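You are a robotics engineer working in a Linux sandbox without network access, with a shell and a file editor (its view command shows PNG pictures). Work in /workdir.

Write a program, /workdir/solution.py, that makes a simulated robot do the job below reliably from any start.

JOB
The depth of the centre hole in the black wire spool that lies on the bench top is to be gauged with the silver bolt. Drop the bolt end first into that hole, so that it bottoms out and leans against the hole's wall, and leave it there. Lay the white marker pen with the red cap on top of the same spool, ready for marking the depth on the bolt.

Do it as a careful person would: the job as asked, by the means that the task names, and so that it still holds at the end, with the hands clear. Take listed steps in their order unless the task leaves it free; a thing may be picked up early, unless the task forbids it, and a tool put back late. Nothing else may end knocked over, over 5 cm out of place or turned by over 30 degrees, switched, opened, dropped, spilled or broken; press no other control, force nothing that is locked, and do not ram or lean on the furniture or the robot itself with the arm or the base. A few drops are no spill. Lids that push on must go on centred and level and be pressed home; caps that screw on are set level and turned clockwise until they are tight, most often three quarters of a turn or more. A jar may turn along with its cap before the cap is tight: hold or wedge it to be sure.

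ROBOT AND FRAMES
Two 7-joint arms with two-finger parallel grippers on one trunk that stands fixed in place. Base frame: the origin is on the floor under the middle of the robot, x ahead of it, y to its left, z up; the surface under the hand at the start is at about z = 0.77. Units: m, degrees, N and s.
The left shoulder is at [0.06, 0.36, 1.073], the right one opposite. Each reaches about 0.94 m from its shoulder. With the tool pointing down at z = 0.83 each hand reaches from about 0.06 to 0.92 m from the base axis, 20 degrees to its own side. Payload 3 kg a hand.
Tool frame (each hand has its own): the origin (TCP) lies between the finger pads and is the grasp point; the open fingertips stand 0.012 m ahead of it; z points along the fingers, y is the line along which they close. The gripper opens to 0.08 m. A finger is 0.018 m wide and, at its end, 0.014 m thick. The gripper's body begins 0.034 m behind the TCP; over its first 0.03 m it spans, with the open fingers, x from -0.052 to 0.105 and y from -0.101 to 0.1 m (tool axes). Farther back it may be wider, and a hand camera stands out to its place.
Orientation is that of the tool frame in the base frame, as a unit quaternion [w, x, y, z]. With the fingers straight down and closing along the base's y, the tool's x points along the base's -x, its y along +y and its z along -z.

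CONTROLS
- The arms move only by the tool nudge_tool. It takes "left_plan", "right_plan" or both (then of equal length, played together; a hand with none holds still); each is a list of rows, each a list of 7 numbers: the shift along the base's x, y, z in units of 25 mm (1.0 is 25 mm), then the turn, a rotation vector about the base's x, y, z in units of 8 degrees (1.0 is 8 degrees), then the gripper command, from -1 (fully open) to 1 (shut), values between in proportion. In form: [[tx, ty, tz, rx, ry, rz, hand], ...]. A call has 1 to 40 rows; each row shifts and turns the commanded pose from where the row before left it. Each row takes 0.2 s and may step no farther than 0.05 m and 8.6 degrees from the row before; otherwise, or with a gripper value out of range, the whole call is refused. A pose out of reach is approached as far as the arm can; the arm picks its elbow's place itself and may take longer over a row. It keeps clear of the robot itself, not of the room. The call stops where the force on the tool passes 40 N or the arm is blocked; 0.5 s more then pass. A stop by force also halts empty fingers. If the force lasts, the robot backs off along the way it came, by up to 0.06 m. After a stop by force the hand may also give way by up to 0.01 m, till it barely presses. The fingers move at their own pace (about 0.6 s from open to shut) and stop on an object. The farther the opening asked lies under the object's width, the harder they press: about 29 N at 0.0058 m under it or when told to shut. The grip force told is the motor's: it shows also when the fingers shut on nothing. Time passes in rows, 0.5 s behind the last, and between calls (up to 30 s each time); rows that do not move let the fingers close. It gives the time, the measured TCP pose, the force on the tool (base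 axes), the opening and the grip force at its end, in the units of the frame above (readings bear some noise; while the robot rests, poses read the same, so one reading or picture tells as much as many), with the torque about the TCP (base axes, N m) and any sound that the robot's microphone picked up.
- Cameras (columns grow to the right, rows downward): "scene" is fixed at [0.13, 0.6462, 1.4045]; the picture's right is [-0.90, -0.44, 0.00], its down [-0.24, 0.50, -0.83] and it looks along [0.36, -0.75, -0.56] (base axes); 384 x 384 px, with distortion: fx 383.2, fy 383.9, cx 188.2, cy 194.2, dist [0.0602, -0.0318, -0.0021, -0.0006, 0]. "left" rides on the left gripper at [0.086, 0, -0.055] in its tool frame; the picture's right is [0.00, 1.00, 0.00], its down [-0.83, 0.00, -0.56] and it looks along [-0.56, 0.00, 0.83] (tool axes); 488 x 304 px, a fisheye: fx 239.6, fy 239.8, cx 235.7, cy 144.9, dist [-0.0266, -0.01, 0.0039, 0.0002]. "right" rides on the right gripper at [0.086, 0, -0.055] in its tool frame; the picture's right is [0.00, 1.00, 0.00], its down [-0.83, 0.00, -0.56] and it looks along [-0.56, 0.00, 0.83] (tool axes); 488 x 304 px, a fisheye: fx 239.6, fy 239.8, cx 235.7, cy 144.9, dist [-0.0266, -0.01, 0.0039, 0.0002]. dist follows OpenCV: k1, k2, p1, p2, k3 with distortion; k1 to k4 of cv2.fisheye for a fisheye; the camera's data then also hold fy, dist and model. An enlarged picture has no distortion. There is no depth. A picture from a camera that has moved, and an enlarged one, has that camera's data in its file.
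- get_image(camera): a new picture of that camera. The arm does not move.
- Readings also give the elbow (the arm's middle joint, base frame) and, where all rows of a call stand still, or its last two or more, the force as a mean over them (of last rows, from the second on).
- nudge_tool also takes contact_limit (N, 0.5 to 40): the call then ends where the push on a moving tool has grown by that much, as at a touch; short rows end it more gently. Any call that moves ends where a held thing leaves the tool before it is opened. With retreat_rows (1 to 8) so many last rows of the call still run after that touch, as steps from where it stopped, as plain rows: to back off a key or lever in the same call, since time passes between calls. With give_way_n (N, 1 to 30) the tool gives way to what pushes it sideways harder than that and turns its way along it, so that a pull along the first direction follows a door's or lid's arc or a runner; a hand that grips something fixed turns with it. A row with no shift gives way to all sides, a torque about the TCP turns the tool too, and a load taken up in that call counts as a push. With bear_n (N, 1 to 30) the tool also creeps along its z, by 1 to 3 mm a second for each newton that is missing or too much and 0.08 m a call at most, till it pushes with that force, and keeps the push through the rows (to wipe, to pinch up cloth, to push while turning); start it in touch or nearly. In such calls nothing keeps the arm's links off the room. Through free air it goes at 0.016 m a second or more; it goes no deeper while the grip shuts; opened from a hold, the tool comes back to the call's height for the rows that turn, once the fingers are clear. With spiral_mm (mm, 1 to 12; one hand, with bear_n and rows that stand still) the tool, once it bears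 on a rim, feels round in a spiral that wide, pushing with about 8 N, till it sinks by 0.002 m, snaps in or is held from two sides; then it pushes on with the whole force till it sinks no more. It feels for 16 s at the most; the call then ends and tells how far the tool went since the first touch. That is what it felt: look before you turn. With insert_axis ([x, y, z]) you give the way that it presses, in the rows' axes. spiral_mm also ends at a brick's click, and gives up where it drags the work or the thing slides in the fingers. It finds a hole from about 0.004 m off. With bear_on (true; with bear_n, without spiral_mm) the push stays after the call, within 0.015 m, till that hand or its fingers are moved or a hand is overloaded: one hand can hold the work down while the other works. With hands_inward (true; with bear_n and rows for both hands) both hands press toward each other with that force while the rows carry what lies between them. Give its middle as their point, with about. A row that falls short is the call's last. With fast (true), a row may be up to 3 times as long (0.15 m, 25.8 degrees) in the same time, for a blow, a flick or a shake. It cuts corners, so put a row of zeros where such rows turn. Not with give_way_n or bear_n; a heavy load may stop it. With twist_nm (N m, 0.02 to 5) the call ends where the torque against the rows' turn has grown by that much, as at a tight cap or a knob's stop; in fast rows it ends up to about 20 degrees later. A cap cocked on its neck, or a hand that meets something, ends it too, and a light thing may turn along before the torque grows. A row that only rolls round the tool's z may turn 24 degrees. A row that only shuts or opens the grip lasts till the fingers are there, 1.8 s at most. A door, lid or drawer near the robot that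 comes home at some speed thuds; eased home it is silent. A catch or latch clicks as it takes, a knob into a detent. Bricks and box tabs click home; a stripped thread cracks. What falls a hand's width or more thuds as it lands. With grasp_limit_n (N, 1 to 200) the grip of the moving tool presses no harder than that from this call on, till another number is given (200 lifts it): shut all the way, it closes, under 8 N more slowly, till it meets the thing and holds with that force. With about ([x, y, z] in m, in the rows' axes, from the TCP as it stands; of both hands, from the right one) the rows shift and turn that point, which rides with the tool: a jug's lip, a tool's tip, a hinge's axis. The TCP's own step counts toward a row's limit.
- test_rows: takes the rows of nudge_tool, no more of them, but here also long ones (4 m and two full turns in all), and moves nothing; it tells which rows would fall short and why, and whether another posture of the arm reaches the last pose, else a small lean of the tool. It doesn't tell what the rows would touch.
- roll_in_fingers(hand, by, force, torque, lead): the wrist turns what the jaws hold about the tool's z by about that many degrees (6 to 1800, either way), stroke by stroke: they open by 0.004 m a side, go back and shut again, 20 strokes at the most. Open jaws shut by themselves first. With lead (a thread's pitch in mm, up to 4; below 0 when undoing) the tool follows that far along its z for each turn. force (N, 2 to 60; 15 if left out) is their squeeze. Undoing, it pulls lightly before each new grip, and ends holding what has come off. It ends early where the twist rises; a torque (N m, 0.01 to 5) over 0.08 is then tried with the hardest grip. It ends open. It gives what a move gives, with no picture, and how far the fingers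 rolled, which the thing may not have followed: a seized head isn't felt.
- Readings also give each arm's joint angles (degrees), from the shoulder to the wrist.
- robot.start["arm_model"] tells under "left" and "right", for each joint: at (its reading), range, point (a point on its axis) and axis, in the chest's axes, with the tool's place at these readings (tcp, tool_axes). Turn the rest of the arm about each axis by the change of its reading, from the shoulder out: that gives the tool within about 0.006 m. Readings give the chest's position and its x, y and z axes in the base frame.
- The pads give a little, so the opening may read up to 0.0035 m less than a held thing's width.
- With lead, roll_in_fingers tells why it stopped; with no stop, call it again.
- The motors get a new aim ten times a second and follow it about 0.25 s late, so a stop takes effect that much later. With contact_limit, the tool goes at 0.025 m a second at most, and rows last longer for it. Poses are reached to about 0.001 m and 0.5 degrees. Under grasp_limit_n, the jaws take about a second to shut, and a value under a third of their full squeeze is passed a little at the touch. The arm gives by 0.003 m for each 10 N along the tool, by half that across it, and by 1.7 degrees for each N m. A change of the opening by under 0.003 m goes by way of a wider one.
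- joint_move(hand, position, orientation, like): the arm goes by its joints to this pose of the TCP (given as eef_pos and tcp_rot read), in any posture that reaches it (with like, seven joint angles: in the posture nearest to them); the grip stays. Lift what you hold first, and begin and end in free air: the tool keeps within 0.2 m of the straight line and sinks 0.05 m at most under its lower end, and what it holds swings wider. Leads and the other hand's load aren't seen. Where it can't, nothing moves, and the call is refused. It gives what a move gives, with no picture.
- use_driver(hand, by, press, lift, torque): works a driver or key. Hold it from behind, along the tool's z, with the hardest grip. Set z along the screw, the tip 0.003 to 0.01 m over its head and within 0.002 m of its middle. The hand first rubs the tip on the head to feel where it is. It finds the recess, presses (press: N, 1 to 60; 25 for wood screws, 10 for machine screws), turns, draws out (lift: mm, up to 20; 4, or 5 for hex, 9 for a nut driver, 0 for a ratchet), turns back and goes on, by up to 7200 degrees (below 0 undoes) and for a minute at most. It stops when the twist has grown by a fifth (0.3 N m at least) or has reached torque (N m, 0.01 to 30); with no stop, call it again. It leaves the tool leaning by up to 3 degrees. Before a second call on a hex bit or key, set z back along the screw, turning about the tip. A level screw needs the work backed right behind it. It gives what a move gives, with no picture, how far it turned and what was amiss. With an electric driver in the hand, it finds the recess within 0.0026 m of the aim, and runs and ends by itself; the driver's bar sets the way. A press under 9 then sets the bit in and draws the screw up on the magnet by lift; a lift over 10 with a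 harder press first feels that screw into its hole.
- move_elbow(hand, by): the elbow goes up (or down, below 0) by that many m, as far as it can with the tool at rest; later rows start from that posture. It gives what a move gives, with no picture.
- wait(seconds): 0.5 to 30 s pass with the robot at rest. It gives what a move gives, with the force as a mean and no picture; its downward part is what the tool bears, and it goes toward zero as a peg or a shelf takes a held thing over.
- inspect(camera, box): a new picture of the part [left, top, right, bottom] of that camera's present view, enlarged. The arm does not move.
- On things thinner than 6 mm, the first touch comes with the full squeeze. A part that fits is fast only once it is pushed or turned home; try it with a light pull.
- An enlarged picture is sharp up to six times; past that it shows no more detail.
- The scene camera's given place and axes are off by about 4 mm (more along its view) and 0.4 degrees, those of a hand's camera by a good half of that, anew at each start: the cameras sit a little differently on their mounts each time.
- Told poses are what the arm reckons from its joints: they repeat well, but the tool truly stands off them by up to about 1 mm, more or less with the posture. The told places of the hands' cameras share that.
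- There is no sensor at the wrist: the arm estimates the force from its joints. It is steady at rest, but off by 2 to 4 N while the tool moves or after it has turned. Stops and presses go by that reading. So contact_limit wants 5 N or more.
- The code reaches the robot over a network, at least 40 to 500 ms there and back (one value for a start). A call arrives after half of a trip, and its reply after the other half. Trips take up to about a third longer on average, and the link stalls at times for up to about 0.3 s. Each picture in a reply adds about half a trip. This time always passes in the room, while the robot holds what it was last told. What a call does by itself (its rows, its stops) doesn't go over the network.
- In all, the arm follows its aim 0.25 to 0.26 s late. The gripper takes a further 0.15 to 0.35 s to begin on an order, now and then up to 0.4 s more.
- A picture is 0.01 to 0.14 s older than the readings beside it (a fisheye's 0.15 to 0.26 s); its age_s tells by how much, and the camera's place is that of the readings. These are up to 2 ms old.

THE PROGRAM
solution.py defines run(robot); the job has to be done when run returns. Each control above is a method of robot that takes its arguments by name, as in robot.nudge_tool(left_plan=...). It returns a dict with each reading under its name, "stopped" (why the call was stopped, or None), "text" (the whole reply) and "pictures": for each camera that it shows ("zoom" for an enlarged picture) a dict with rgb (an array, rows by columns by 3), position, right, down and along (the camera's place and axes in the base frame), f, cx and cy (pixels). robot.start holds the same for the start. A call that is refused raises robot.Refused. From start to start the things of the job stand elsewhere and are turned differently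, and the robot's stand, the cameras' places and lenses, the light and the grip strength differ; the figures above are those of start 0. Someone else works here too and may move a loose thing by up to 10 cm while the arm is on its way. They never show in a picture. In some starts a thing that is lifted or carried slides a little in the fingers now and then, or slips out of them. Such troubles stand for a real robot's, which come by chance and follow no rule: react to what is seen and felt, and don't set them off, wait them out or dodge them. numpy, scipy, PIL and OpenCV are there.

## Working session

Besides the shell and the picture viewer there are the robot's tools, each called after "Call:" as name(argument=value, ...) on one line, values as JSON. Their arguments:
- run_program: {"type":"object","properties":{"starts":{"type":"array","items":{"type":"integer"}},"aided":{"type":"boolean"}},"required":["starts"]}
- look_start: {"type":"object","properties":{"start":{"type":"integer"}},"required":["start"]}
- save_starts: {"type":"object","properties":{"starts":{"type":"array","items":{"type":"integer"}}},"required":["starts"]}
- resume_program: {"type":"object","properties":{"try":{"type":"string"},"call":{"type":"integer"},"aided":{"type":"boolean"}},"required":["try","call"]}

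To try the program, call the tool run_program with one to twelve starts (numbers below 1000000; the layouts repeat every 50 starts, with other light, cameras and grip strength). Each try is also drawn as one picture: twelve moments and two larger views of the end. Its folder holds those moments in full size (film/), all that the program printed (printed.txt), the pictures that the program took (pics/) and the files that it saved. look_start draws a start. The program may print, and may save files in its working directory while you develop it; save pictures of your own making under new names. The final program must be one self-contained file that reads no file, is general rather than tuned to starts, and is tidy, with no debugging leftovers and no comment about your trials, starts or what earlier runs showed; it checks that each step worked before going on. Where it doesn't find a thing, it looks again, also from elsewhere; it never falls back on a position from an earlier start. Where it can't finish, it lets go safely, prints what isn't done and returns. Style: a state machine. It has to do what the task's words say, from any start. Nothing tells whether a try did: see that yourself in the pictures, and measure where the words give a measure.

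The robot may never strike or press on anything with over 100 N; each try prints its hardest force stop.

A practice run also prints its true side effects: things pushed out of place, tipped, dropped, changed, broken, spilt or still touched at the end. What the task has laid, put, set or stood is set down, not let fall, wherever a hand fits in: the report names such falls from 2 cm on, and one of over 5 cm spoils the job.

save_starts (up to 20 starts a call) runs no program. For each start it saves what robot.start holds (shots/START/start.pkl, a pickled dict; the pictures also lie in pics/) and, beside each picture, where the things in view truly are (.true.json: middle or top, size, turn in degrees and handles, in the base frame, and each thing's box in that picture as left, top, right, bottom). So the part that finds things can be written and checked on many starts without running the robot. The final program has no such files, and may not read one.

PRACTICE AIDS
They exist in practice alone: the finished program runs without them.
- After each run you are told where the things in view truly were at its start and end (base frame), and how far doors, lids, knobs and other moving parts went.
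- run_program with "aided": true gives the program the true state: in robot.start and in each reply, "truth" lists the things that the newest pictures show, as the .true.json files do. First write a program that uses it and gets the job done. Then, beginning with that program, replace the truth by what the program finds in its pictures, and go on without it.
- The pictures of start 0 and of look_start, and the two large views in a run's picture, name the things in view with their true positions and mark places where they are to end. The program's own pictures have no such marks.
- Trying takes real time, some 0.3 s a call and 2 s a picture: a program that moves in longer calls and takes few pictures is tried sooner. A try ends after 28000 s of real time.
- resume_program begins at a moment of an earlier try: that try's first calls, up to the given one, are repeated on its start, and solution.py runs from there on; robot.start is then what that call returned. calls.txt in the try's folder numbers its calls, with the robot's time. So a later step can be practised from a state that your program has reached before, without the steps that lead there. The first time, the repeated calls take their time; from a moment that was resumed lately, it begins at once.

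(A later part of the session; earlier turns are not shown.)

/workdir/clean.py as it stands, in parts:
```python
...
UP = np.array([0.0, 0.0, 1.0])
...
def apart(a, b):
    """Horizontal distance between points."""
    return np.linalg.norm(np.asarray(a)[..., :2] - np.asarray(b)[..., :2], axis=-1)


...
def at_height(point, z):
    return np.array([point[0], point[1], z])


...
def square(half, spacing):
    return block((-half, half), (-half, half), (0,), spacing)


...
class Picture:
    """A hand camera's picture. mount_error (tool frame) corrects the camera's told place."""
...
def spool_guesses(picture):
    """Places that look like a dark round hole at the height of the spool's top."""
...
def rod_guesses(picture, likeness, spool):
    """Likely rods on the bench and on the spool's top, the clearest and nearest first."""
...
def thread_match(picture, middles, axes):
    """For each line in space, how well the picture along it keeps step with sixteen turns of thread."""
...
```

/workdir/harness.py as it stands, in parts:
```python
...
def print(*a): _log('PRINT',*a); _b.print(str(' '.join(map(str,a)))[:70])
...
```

Call:
run_program(starts=[14743,14844,14945,15046,15147,15248,15349])

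```text
start 14743: the program ran to its end; ended at 287 s after 136 calls; force stops 0; side effects: none; picture: runs/026_start14743/film.png
truly, at the start (base frame, m): bolt middle [0.554, 0.124, 0.779], turned -4.0 degrees; welding wire spool middle [0.53, 0.0, 0.797], turned -90.0 degrees; marker pen middle [0.419, -0.186, 0.779], turned -161.0 degrees; abrasive sponge middle [0.665, -0.27, 0.786]; aluminium test plate middle [0.73, 0.225, 0.773], turned -92.0 degrees; torch trigger middle [0.757, -0.183, 0.788], slid to -0.0 (shut 0.0, open 0.005); pliers middle [0.672, 0.459, 0.778], turned -94.0 degrees; welding torch middle [0.761, -0.151, 0.788], turned -145.0 degrees; wire brush middle [0.775, 0.45, 0.79], turned -86.0 degrees; rusty steel flat bar middle [0.85, 0.315, 0.772], turned -90.0 degrees; gas nozzle middle [0.75, 0.012, 0.788], turned -145.0 degrees
truly, at the end (base frame, m): bolt middle [0.475, 0.009, 0.799], turned 52.0 degrees; welding wire spool middle [0.48, 0.013, 0.797], turned -89.0 degrees; marker pen middle [0.458, 0.051, 0.834], turned -150.0 degrees; pliers middle [0.672, 0.459, 0.778], turned -94.0 degrees
truly, parts that move: torch trigger slides from 0 (shut) to 5 (open) mm: -0 at the start, -0 to -0 on the way, -0 at the end; front push clamp lever turns from 0 (shut) to 72 (open) degrees: -0 at the start, -0 to -0 on the way, -0 at the end
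pick_bolt: the grasp missed
Done: the bolt leans in the hole and the pen lies on the spool.

start 14844: the program ran to its end; ended at 204 s after 104 calls; force stops 0; side effects: none; picture: runs/026_start14844/film.png
truly, at the start (base frame, m): bolt middle [0.569, 0.117, 0.779], turned -99.0 degrees; welding wire spool middle [0.53, -0.05, 0.797], turned -90.0 degrees; marker pen middle [0.49, -0.355, 0.779], turned -6.0 degrees; abrasive sponge middle [0.665, -0.32, 0.786]; torch trigger middle [0.757, -0.233, 0.788], slid to -0.0 (shut 0.0, open 0.005); welding torch middle [0.761, -0.201, 0.788], turned -145.0 degrees; aluminium test plate middle [0.73, 0.175, 0.773], turned -92.0 degrees; gas nozzle middle [0.75, -0.038, 0.788], turned -145.0 degrees; pliers middle [0.672, 0.41, 0.778], turned -94.0 degrees
truly, at the end (base frame, m): bolt middle [0.531, -0.055, 0.799], turned 60.0 degrees; welding wire spool middle [0.53, -0.05, 0.797], turned -90.0 degrees; marker pen middle [0.529, -0.008, 0.834], turned 0.0 degrees; pliers middle [0.672, 0.41, 0.778], turned -94.0 degrees; abrasive sponge middle [0.665, -0.32, 0.786]
truly, parts that move: torch trigger slides from 0 (shut) to 5 (open) mm: -0 at the start, -0 to -0 on the way, -0 at the end
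The bolt has moved.
Done: the bolt leans in the hole and the pen lies on the spool.

start 14945: the program ran to its end; ended at 198 s after 94 calls; force stops 0; side effects: none; picture: runs/026_start14945/film.png
truly, at the start (base frame, m): bolt middle [0.494, 0.179, 0.779], turned -112.0 degrees; welding wire spool middle [0.522, 0.015, 0.797], turned 180.0 degrees; marker pen middle [0.493, -0.228, 0.779], turned 129.0 degrees; abrasive sponge middle [0.715, -0.27, 0.786]; aluminium test plate middle [0.78, 0.225, 0.773], turned -92.0 degrees; pliers middle [0.722, 0.459, 0.778], turned -94.0 degrees; wire brush middle [0.825, 0.45, 0.79], turned -86.0 degrees; torch trigger middle [0.807, -0.183, 0.788], slid to -0.0 (shut 0.0, open 0.005); welding torch middle [0.811, -0.151, 0.788], turned -145.0 degrees; rusty steel flat bar middle [0.9, 0.315, 0.772], turned -90.0 degrees
truly, at the end (base frame, m): bolt middle [0.522, 0.01, 0.799], turned 60.0 degrees; welding wire spool middle [0.522, 0.015, 0.797], turned 180.0 degrees; marker pen middle [0.561, 0.037, 0.834], turned 120.0 degrees
truly, parts that move: torch trigger slides from 0 (shut) to 5 (open) mm: -0 at the start, -0 to -0 on the way, -0 at the end
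Done: the bolt leans in the hole and the pen lies on the spool.

start 15046: the program ran to its end; ended at 285 s after 147 calls; force stops 0; side effects: none; picture: runs/026_start15046/film.png
truly, at the start (base frame, m): bolt middle [0.561, 0.313, 0.779], turned 3.0 degrees; welding wire spool middle [0.457, 0.146, 0.797], turned 102.0 degrees; marker pen middle [0.467, -0.144, 0.779], turned -123.0 degrees; torch trigger middle [0.757, -0.133, 0.788], slid to -0.0 (shut 0.0, open 0.005); abrasive sponge middle [0.665, -0.22, 0.786]; welding torch middle [0.761, -0.101, 0.788], turned -145.0 degrees; gas nozzle middle [0.75, 0.062, 0.788], turned -145.0 degrees; front push clamp lever middle [0.977, 0.143, 0.969], turned to -0.0 degrees (shut 0.0, open 72.0); front push clamp link middle [0.989, 0.143, 0.938], turned to -0.0 degrees (shut 0.0, open 36.0)
truly, at the end (base frame, m): bolt middle [0.457, 0.142, 0.799], turned 75.0 degrees; welding wire spool middle [0.457, 0.146, 0.797], turned 101.0 degrees; marker pen middle [0.419, 0.169, 0.834], turned -120.0 degrees; pliers middle [0.672, 0.51, 0.778], turned -94.0 degrees
truly, parts that move: torch trigger slides from 0 (shut) to 5 (open) mm: -0 at the start, -0 to -0 on the way, -0 at the end; front push clamp lever turns from 0 (shut) to 72 (open) degrees: -0 at the start, -0 to -0 on the way, -0 at the end; front push clamp link turns from 0 (shut) to 36 (open) degrees: -0 at the start, -0 to -0 on the way, -0 at the end; arc switch turns from 0 (shut) to 60 (open) degrees: 0 at the start, 0 to 0 on the way, 0 at the end
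free_bolt: the held thing slipped out
Done: the bolt leans in the hole and the pen lies on the spool.

start 15147: the program ran to its end; ended at 190 s after 94 calls; force stops 0; side effects: none; picture: runs/026_start15147/film.png
truly, at the start (base frame, m): bolt middle [0.439, 0.268, 0.779], turned -130.0 degrees; welding wire spool middle [0.405, 0.017, 0.797], turned 4.0 degrees; marker pen middle [0.408, -0.164, 0.779], turned -8.0 degrees; aluminium test plate middle [0.68, 0.225, 0.773], turned -92.0 degrees; wire brush middle [0.725, 0.45, 0.79], turned -86.0 degrees; abrasive sponge middle [0.615, -0.27, 0.786]; torch trigger middle [0.707, -0.183, 0.788], slid to -0.0 (shut 0.0, open 0.005); pliers middle [0.622, 0.46, 0.778], turned -94.0 degrees; front push clamp lever middle [0.927, 0.093, 0.969], turned to -0.0 degrees (shut 0.0, open 72.0); rusty steel flat bar middle [0.8, 0.315, 0.772], turned -90.0 degrees; welding torch middle [0.711, -0.151, 0.788], turned -145.0 degrees; gas nozzle middle [0.7, 0.012, 0.788], turned -145.0 degrees; front push clamp link middle [0.939, 0.093, 0.938], turned to -0.0 degrees (shut 0.0, open 36.0)
truly, at the end (base frame, m): bolt middle [0.402, 0.013, 0.799], turned 51.0 degrees; welding wire spool middle [0.405, 0.017, 0.797], turned 4.0 degrees; marker pen middle [0.404, 0.058, 0.834], turned 0.0 degrees; pliers middle [0.622, 0.46, 0.778], turned -94.0 degrees; abrasive sponge middle [0.615, -0.27, 0.786]; arc switch middle [0.688, 0.635, 0.832], turned to 0.0 degrees (shut 0.0, open 60.0)
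truly, parts that move: torch trigger slides from 0 (shut) to 5 (open) mm: -0 at the start, -0 to -0 on the way, -0 at the end; front push clamp lever turns from 0 (shut) to 72 (open) degrees: -0 at the start, -0 to -0 on the way, -0 at the end; front push clamp link turns from 0 (shut) to 36 (open) degrees: -0 at the start, -0 to -0 on the way, -0 at the end; arc switch turns from 0 (shut) to 60 (open) degrees: 0 at the start, 0 to 0 on the way, 0 at the end
Done: the bolt leans in the hole and the pen lies on the spool.

start 15248: the program ran to its end; ended at 251 s after 112 calls; force stops 0; side effects: none; picture: runs/026_start15248/film.png
truly, at the start (base frame, m): bolt middle [0.403, 0.172, 0.779], turned 57.0 degrees; welding wire spool middle [0.53, 0.0, 0.797], turned -90.0 degrees; marker pen middle [0.425, -0.292, 0.779], turned 178.0 degrees; abrasive sponge middle [0.665, -0.27, 0.786]; aluminium test plate middle [0.73, 0.225, 0.773], turned -92.0 degrees; torch trigger middle [0.757, -0.183, 0.788], slid to -0.0 (shut 0.0, open 0.005); gas nozzle middle [0.75, 0.012, 0.788], turned -145.0 degrees; welding torch middle [0.761, -0.151, 0.788], turned -145.0 degrees; wire brush middle [0.775, 0.45, 0.79], turned -86.0 degrees; rusty steel flat bar middle [0.85, 0.315, 0.772], turned -90.0 degrees; pliers middle [0.672, 0.459, 0.778], turned -94.0 degrees; front push clamp lever middle [0.977, 0.093, 0.969], turned to -0.0 degrees (shut 0.0, open 72.0); front push clamp link middle [0.989, 0.093, 0.938], turned to -0.0 degrees (shut 0.0, open 36.0)
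truly, at the end (base frame, m): bolt middle [0.531, -0.007, 0.799], turned 82.0 degrees; welding wire spool middle [0.53, 0.0, 0.797], turned -90.0 degrees; marker pen middle [0.531, 0.043, 0.834], turned -180.0 degrees; pliers middle [0.672, 0.459, 0.778], turned -94.0 degrees
truly, parts that move: torch trigger slides from 0 (shut) to 5 (open) mm: -0 at the start, -0 to -0 on the way, -0 at the end; front push clamp lever turns from 0 (shut) to 72 (open) degrees: -0 at the start, -0 to -0 on the way, -0 at the end; front push clamp link turns from 0 (shut) to 36 (open) degrees: -0 at the start, -0 to -0 on the way, -0 at the end
Done: the bolt leans in the hole and the pen lies on the spool.

start 15349: the program ran to its end; ended at 251 s after 107 calls; force stops 0; side effects: none; picture: runs/026_start15349/film.png
truly, at the start (base frame, m): bolt middle [0.372, 0.386, 0.779], turned -58.0 degrees; welding wire spool middle [0.416, -0.05, 0.797], turned -94.0 degrees; marker pen middle [0.375, -0.245, 0.779], turned 173.0 degrees; abrasive sponge middle [0.615, -0.27, 0.786]; torch trigger middle [0.707, -0.183, 0.788], slid to -0.0 (shut 0.0, open 0.005); wire brush middle [0.725, 0.45, 0.79], turned -86.0 degrees; welding torch middle [0.711, -0.151, 0.788], turned -145.0 degrees; pliers middle [0.622, 0.459, 0.778], turned -94.0 degrees; aluminium test plate middle [0.68, 0.225, 0.773], turned -92.0 degrees; gas nozzle middle [0.7, 0.012, 0.788], turned -145.0 degrees; rusty steel flat bar middle [0.8, 0.315, 0.772], turned -90.0 degrees; arc switch middle [0.688, 0.635, 0.832], turned to 0.0 degrees (shut 0.0, open 60.0); front push clamp lever middle [0.927, 0.093, 0.969], turned to -0.0 degrees (shut 0.0, open 72.0); front push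 clamp link middle [0.939, 0.093, 0.938], turned to -0.0 degrees (shut 0.0, open 36.0)
truly, at the end (base frame, m): bolt middle [0.414, -0.055, 0.799], turned 42.0 degrees; welding wire spool middle [0.416, -0.05, 0.797], turned -94.0 degrees; marker pen middle [0.447, -0.079, 0.834], turned -135.0 degrees; pliers middle [0.622, 0.459, 0.778], turned -94.0 degrees; abrasive sponge middle [0.615, -0.27, 0.786]; arc switch middle [0.688, 0.635, 0.832], turned to 0.0 degrees (shut 0.0, open 60.0)
truly, parts that move: torch trigger slides from 0 (shut) to 5 (open) mm: -0 at the start, -0 to -0 on the way, -0 at the end; arc switch turns from 0 (shut) to 60 (open) degrees: 0 at the start, 0 to 0 on the way, 0 at the end; front push clamp lever turns from 0 (shut) to 72 (open) degrees: -0 at the start, -0 to -0 on the way, -0 at the end; front push clamp link turns from 0 (shut) to 36 (open) degrees: -0 at the start, -0 to -0 on the way, -0 at the end; work lamp switch turns from 0 (shut) to 60 (open) degrees: 60 at the start, 60 to 60 on the way, 60 at the end
The pen has moved.
Done: the bolt leans in the hole and the pen lies on the spool.
```

```bash
cd /workdir; cp clean.py clean_v3.py; cp part_vision.py part_vision_v3.py; cp part_motion.py part_motion_v3.py; ls runs/025_start14228/pics | grep png | head -50 | tr '\n' ' '; echo; sed -n 18,72p runs/025_start14228/calls.txt | tr '\n' ';'; echo; ls runs/026_start14743/pics | grep png | head -32 | tr '\n' ' '; echo; sed -n 1,70p runs/026_start14743/calls.txt | tr '\n' ';'; cat > mont.py <<'E'
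import sys,glob
from PIL import Image, ImageDraw
d,out=sys.argv[1:3]; names=sys.argv[3:]
W,H=440,274
im=Image.new("RGB",(3*W,(len(names)+2)//3*H))
for i,n in enumerate(names):
    f=glob.glob(f"{d}/pics/{int(n):03d}_*.png")[0]
    p=Image.open(f).convert("RGB"); p.thumbnail((W,H))
    ImageDraw.Draw(p).text((4,4),n,fill=(255,255,0))
    im.paste(p,((i%3)*W,(i//3)*H))
im.save(out)
E
```

```text
000_left.png 000_right.png 000_scene.png 005_left.png 008_zoom.png 011_zoom.png 013_zoom.png 016_zoom.png 021_left.png 025_zoom.png 029_left.png 035_left.png 045_left.png 048_zoom.png 052_left.png 062_left.png 066_zoom.png 068_zoom.png 071_zoom.png 074_zoom.png 078_left.png 082_zoom.png 085_zoom.png 087_zoom.png 091_zoom.png 094_zoom.png 098_zoom.png 101_zoom.png 102_zoom.png 103_zoom.png 104_zoom.png 105_zoom.png 107_zoom.png 108_zoom.png 109_zoom.png 110_zoom.png 111_zoom.png 112_zoom.png 113_zoom.png 114_zoom.png 119_left.png 122_zoom.png 123_zoom.png 124_zoom.png 125_zoom.png 126_zoom.png 128_zoom.png 129_zoom.png 130_zoom.png 131_zoom.png 
18 35.5 s nudge_tool;19 35.6 s inspect;20 36.1 s test_rows;21 40.6 s nudge_tool;22 40.7 s get_image;23 47.6 s nudge_tool;24 49.5 s nudge_tool;25 49.7 s test_rows;26 52.5 s nudge_tool;27 52.6 s get_image;28 54.3 s nudge_tool;29 60.4 s nudge_tool;30 62.0 s nudge_tool;31 63.2 s nudge_tool;32 63.4 s test_rows;33 67.8 s nudge_tool;34 67.9 s get_image;35 69.7 s test_rows;36 71.7 s nudge_tool;37 71.8 s inspect;38 72.5 s test_rows;39 75.5 s nudge_tool;40 75.7 s get_image;41 82.8 s nudge_tool;42 84.5 s nudge_tool;43 84.6 s test_rows;44 89.4 s nudge_tool;45 91.0 s nudge_tool;46 91.1 s test_rows;47 94.4 s nudge_tool;48 94.5 s get_image;49 94.8 s test_rows;50 96.9 s nudge_tool;51 97.0 s inspect;52 99.5 s nudge_tool;53 99.6 s inspect;54 104.3 s nudge_tool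;55 104.4 s inspect;56 109.3 s nudge_tool;57 109.4 s inspect;58 110.5 s test_rows;59 117.5 s nudge_tool;60 117.7 s get_image;61 124.0 s nudge_tool;62 128.6 s nudge_tool;63 128.7 s inspect;64 133.4 s nudge_tool;65 133.5 s inspect;66 138.4 s nudge_tool;67 138.5 s inspect;68 138.7 s test_rows;69 141.7 s nudge_tool;70 141.9 s inspect;71 142.4 s test_rows;72 148.1 s nudge_tool;
000_left.png 000_right.png 000_scene.png 005_left.png 008_zoom.png 011_zoom.png 014_zoom.png 017_zoom.png 021_left.png 025_zoom.png 029_left.png 038_left.png 041_zoom.png 044_zoom.png 046_zoom.png 049_zoom.png 054_left.png 057_zoom.png 066_left.png 076_left.png 079_zoom.png 083_left.png 089_left.png 100_left.png 103_zoom.png 105_zoom.png 108_zoom.png 110_zoom.png 115_right.png 117_zoom.png 120_zoom.png 122_zoom.png 
1 3.6 s nudge_tool;2 3.8 s test_rows;3 6.1 s nudge_tool;4 6.3 s get_image;5 6.8 s test_rows;6 10.1 s nudge_tool;7 10.3 s inspect;8 13.3 s nudge_tool;9 13.5 s inspect;10 18.3 s nudge_tool;11 18.5 s inspect;12 23.5 s nudge_tool;13 23.7 s inspect;14 24.7 s test_rows;15 31.8 s nudge_tool;16 32.0 s get_image;17 33.8 s test_rows;18 37.0 s nudge_tool;19 37.1 s inspect;20 37.8 s test_rows;21 42.7 s nudge_tool;22 42.9 s get_image;23 49.2 s nudge_tool;24 50.5 s nudge_tool;25 51.8 s nudge_tool;26 53.5 s nudge_tool;27 53.8 s test_rows;28 58.3 s nudge_tool;29 58.5 s get_image;30 59.0 s test_rows;31 61.0 s nudge_tool;32 61.2 s inspect;33 64.2 s nudge_tool;34 64.4 s inspect;35 69.2 s nudge_tool;36 69.4 s inspect;37 74.4 s nudge_tool;38 74.5 s inspect;39 75.6 s test_rows;40 82.7 s nudge_tool;41 82.9 s get_image;42 85.0 s test_rows;43 87.4 s nudge_tool;44 87.6 s inspect;45 88.1 s test_rows;46 93.0 s nudge_tool;47 100.1 s nudge_tool;48 102.1 s nudge_tool;49 102.4 s test_rows;50 104.9 s nudge_tool;51 105.1 s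 get_image;52 106.9 s nudge_tool;53 114.4 s nudge_tool;54 116.1 s nudge_tool;55 117.6 s nudge_tool;56 117.8 s test_rows;57 122.5 s nudge_tool;58 122.7 s get_image;59 124.5 s test_rows;60 126.7 s nudge_tool;61 126.8 s inspect;62 127.5 s test_rows;63 130.8 s nudge_tool;64 131.0 s get_image;65 138.2 s nudge_tool;66 139.8 s nudge_tool;67 140.0 s test_rows;68 144.3 s nudge_tool;69 144.5 s get_image;70 146.3 s nudge_tool;
```

```bash
cd /workdir && python3 mont.py runs/025_start14228 a.png 48 52 62 66 68 71 74 78 82 && python3 mont.py runs/026_start14743 b.png 5 21 25 29 38 54 && python3 -c "
from PIL import Image
a,b=Image.open('a.png'),Image.open('b.png')
c=Image.new('RGB',(a.width,a.height+b.height)); c.paste(a,(0,0)); c.paste(b,(0,a.height)); c.save('o2.png')"
python3 - <<'E'
import json, numpy as np, glob
from PIL import Image
from clean import *
def load(d,n):
    f=glob.glob(f"{d}/pics/{n:03d}_*.png")[0]
    d=json.load(open(f[:-4]+".json"))
    d={k:(np.array(v) if isinstance(v,list) else v) for k,v in d.items()}
    d["rgb"]=np.array(Image.open(f).convert("RGB"))
    return Picture(d)
for n in (5,21,29,38,54):
    p=load("runs/026_start14743",n)
    print(n,p.tcp.round(3),[g.round(3) for g in spool_guesses(p)])
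E
```

```text
5 [0.513 0.22  1.092] [array([0.526, 0.002, 0.825])]
21 [0.513 0.219 1.091] [array([0.526, 0.001, 0.825])]
29 [0.554 0.123 0.813] []
38 [ 5.820e-01 -1.000e-03  1.022e+00] [array([0.479, 0.013, 0.825])]
54 [0.605 0.123 1.02 ] [array([0.478, 0.015, 0.825])]
```

View /workdir/o2.png

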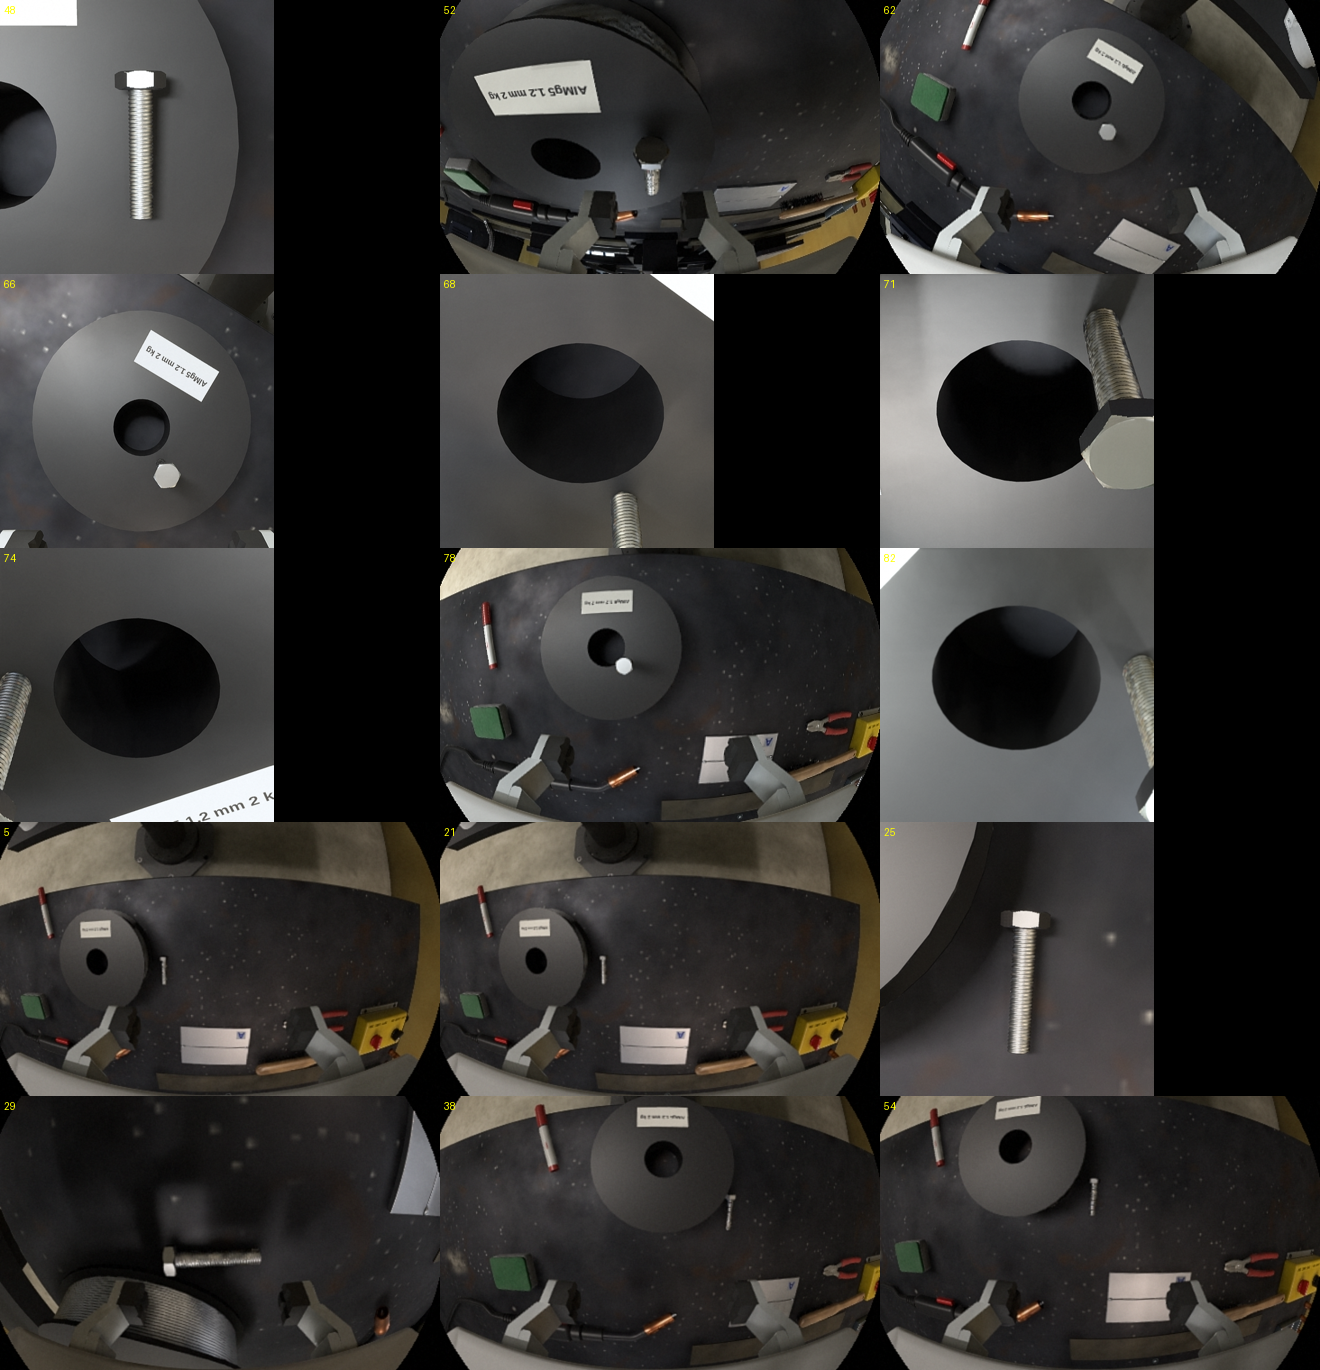

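```bash
cd /workdir && cat > ld.py <<'E'
import json, numpy as np, glob, time
from PIL import Image
from clean import *
def loadf(f):
    d=json.load(open(f[:-4]+".json"))
    d={k:(np.array(v) if isinstance(v,list) else v) for k,v in d.items()}
    d["rgb"]=np.array(Image.open(f).convert("RGB"))
    return Picture(d)
def load(d,n): return loadf(glob.glob(f"{d}/pics/{n:03d}_*.png")[0])
E
python3 - <<'E'
from ld import *
S=np.array([.53,-.05,.825]); B=np.array([.55,-.016,.854])
for f in sorted(glob.glob("runs/025_start14228/pics/*_left.png")+glob.glob("runs/025_start14228/pics/*_right.png")):
    n=int(f.split('/')[-1][:3])
    if n<62: continue
    p=loadf(f)
    gs=rod_guesses(p,bolt_likeness,S)
    print(n,p.eye.round(2),f"off {apart(p.eye,B):.2f}",[(int(apart(g.middle,B)*1e3),round(g.middle[2],3)) for g in gs])
# vertical thread match in the existing slanted zooms
for n in (68,71,74,82,85,87):
    p=load("runs/025_start14228",n)
    m=at_height(S,.825+.02)+square(.06,.003); a=np.tile(UP,(len(m),1))
    t=thread_match(p,m,a); print(n,p.data['rgb'].shape,t.max().round(2),m[t.argmax()].round(3))
E
cat harness.py; ls x_*.py; cat x_resume.py
```

```text
62 [ 0.53 -0.05  1.11] off 0.04 [(215, np.float64(0.779)), (297, np.float64(0.779)), (341, np.float64(0.779))]
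78 [0.53 0.01 1.11] off 0.03 [(215, np.float64(0.779)), (300, np.float64(0.779)), (260, np.float64(0.779))]
119 [0.46 0.22 1.18] off 0.25 []
134 [0.62 0.12 1.18] off 0.15 [(208, np.float64(0.779)), (275, np.float64(0.779)), (76, np.float64(0.834))]
163 [0.62 0.4  1.18] off 0.42 [(362, np.float64(0.779))]
178 [0.38 0.05 1.18] off 0.18 [(304, np.float64(0.779))]
200 [0.38 0.42 1.18] off 0.47 []
216 [ 0.46 -0.22  1.18] off 0.22 [(300, np.float64(0.779)), (469, np.float64(0.779)), (382, np.float64(0.779))]
242 [ 0.62 -0.12  1.18] off 0.13 [(299, np.float64(0.779)), (289, np.float64(0.779)), (335, np.float64(0.779))]
269 [ 0.62 -0.4   1.18] off 0.39 [(294, np.float64(0.779)), (484, np.float64(0.779)), (525, np.float64(0.779))]
294 [ 0.38 -0.05  1.18] off 0.17 [(300, np.float64(0.779))]
314 [ 0.38 -0.42  1.18] off 0.44 [(298, np.float64(0.779)), (7, np.float64(0.834))]
68 (488, 488, 3) 0.43 [ 0.543 -0.028  0.845]
71 (488, 488, 3) 0.24 [ 0.546 -0.016  0.845]
74 (488, 488, 3) 0.41 [ 0.555 -0.022  0.845]
82 (488, 488, 3) 0.39 [ 0.543 -0.016  0.845]
85 (488, 488, 3) 0.43 [ 0.549 -0.028  0.845]
87 (488, 488, 3) 0.37 [ 0.552 -0.016  0.845]


# ---- development harness
import pickle as _pk, builtins as _b, traceback as _tb
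_LOG=open('log.txt','w')
def _log(*a): _b.print(*a,file=_LOG,flush=True)
def print(*a): _log('PRINT',*a); _b.print(str(' '.join(map(str,a)))[:70])
_bah=bolt_at_hole
def bolt_at_hole(*a):
    global thread_match
    M=[]; old=thread_match
    def thread_match(*x): M.append(old(*x)); return M[-1]
    r=_bah(*a); thread_match=old
    _log('LEAN',f"{round(90+r.slope) if r else ''}@{np.linalg.norm(M,axis=0).max():.2f}")
    return r
class _Rec:
    def __init__(s,r):
        s.r=r; s.Refused=r.Refused; s.start=r.start; s.st=r.start; s.T={}; s.n=0; s.state='start'; s.truth(r.start); s.job=None
    def truth(s,r):
        t=r.get('truth') or []
        for x in (t['things'] if isinstance(t,dict) else t): s.T[x['name']]=x
    def tr(s): return ' '.join(f"{n[:4]}{s.T[n]['centre']}y{s.T[n].get('yaw')}t{s.T[n].get('tilt')}" for n in('bolt','marker pen','welding wire spool') if n in s.T)
    def nudge_tool(s,**k):
        r=s.r.nudge_tool(**k); s.st=r; s.truth(r); h='left' if 'left_plan' in k else 'right'
        _log('  mv',r['clock'],h[0],len(k[h+'_plan']),'feel' if 'contact_limit' in k else '',r[h+'_eef_pos'],'w',r[h+'_gripper_width'],'F',r[h+'_contact_force'],[round(v) for v in r[h+'_joint angles']],(r['stopped'] or '')[:90],'|',s.tr())
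        return r
    def test_rows(s,**k):
        r=s.r.test_rows(**k)
        if 'every row is in reach' not in r['text']: _log('  test',r['text'][:200])
        return r
    def keep(s,r):
        s.truth(r); s.n+=1; j=s.job
        d=dict(r,st={k:v for k,v in s.st.items() if k!='pictures'},mount=j.arm.mount_error,spool=j.spool,allT=dict(s.T))
        _pk.dump(d,open(f'{s.n:03d}_{s.state}.pkl','wb')); _log('  pic',s.n,list(r['pictures'])[0]); return r
    def get_image(s,**k): return s.keep(s.r.get_image(**k))
    def inspect(s,**k): return s.keep(s.r.inspect(**k))
def run(robot):
    rec=_Rec(robot); job=Job(rec); rec.job=job; old=job.attempt
    def attempt(step):
        rec.state=step.__name__; _log('STATE',step.__name__); nxt=old(step); n=step.__name__; T=rec.T; x=''
        if n in('find_bolt','find_pen') and job.thing.rod is not None:
            t=T.get('bolt' if n=='find_bolt' else 'marker pen'); r=job.thing.rod; x=f"rod {r.middle.round(4)} {r.yaw:.1f} {r.slope:.1f}"
            if t: e=(r.middle-t['centre'])*1e3; x+=f" ERR along {e@unit(t['yaw']):.1f} across {e@unit(t['yaw']+90):.1f} z {e[2]:.1f} yaw {wrap(r.yaw-t['yaw']):.1f}"
            d=r.middle-job.spool
            if apart(d,[0,0])<.16 and r.middle[2]<.8: _log('=> [h%.1f,s%.0f] x'%(abs(d@unit(r.yaw+90))*1e3,d@unit(r.yaw)*1e3))
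        if n=='check_hole':
            x=f"spool {job.spool.round(4)} mount {(job.arm.mount_error*1e3).round(1)} head {None if job.head is None else round(apart(job.head,job.spool)*1e3,1)}"
            if 'bolt' in T and 'welding wire spool' in T: x+=f" ERR {((job.spool-T['welding wire spool']['centre'])[:2]*1e3).round(1)} rc {apart(T['bolt']['centre'],T['welding wire spool']['centre'])*1e3:.1f} z {T['bolt']['centre'][2]}"
        if n.startswith('pick'): x=str(job.grip)
        _log('=>',n,getattr(nxt,'name',None),x); return nxt
    job.attempt=attempt
    if '_prelude' in globals(): _prelude(job,rec)
    try: job.run()
    except Exception: _log(_tb.format_exc()); raise
x_cover.py
x_place.py
x_resume.py
x_side.py
x_upright.py

_run0=run
def run(robot):
    st=dict(robot.wait(seconds=0.5)); st['pictures']={h:robot.get_image(camera=h)['pictures'][h] for h in SIDE}
    robot.start=st; _run0(robot)
def _prelude(job,rec): job.arm=job.arms['left']
```

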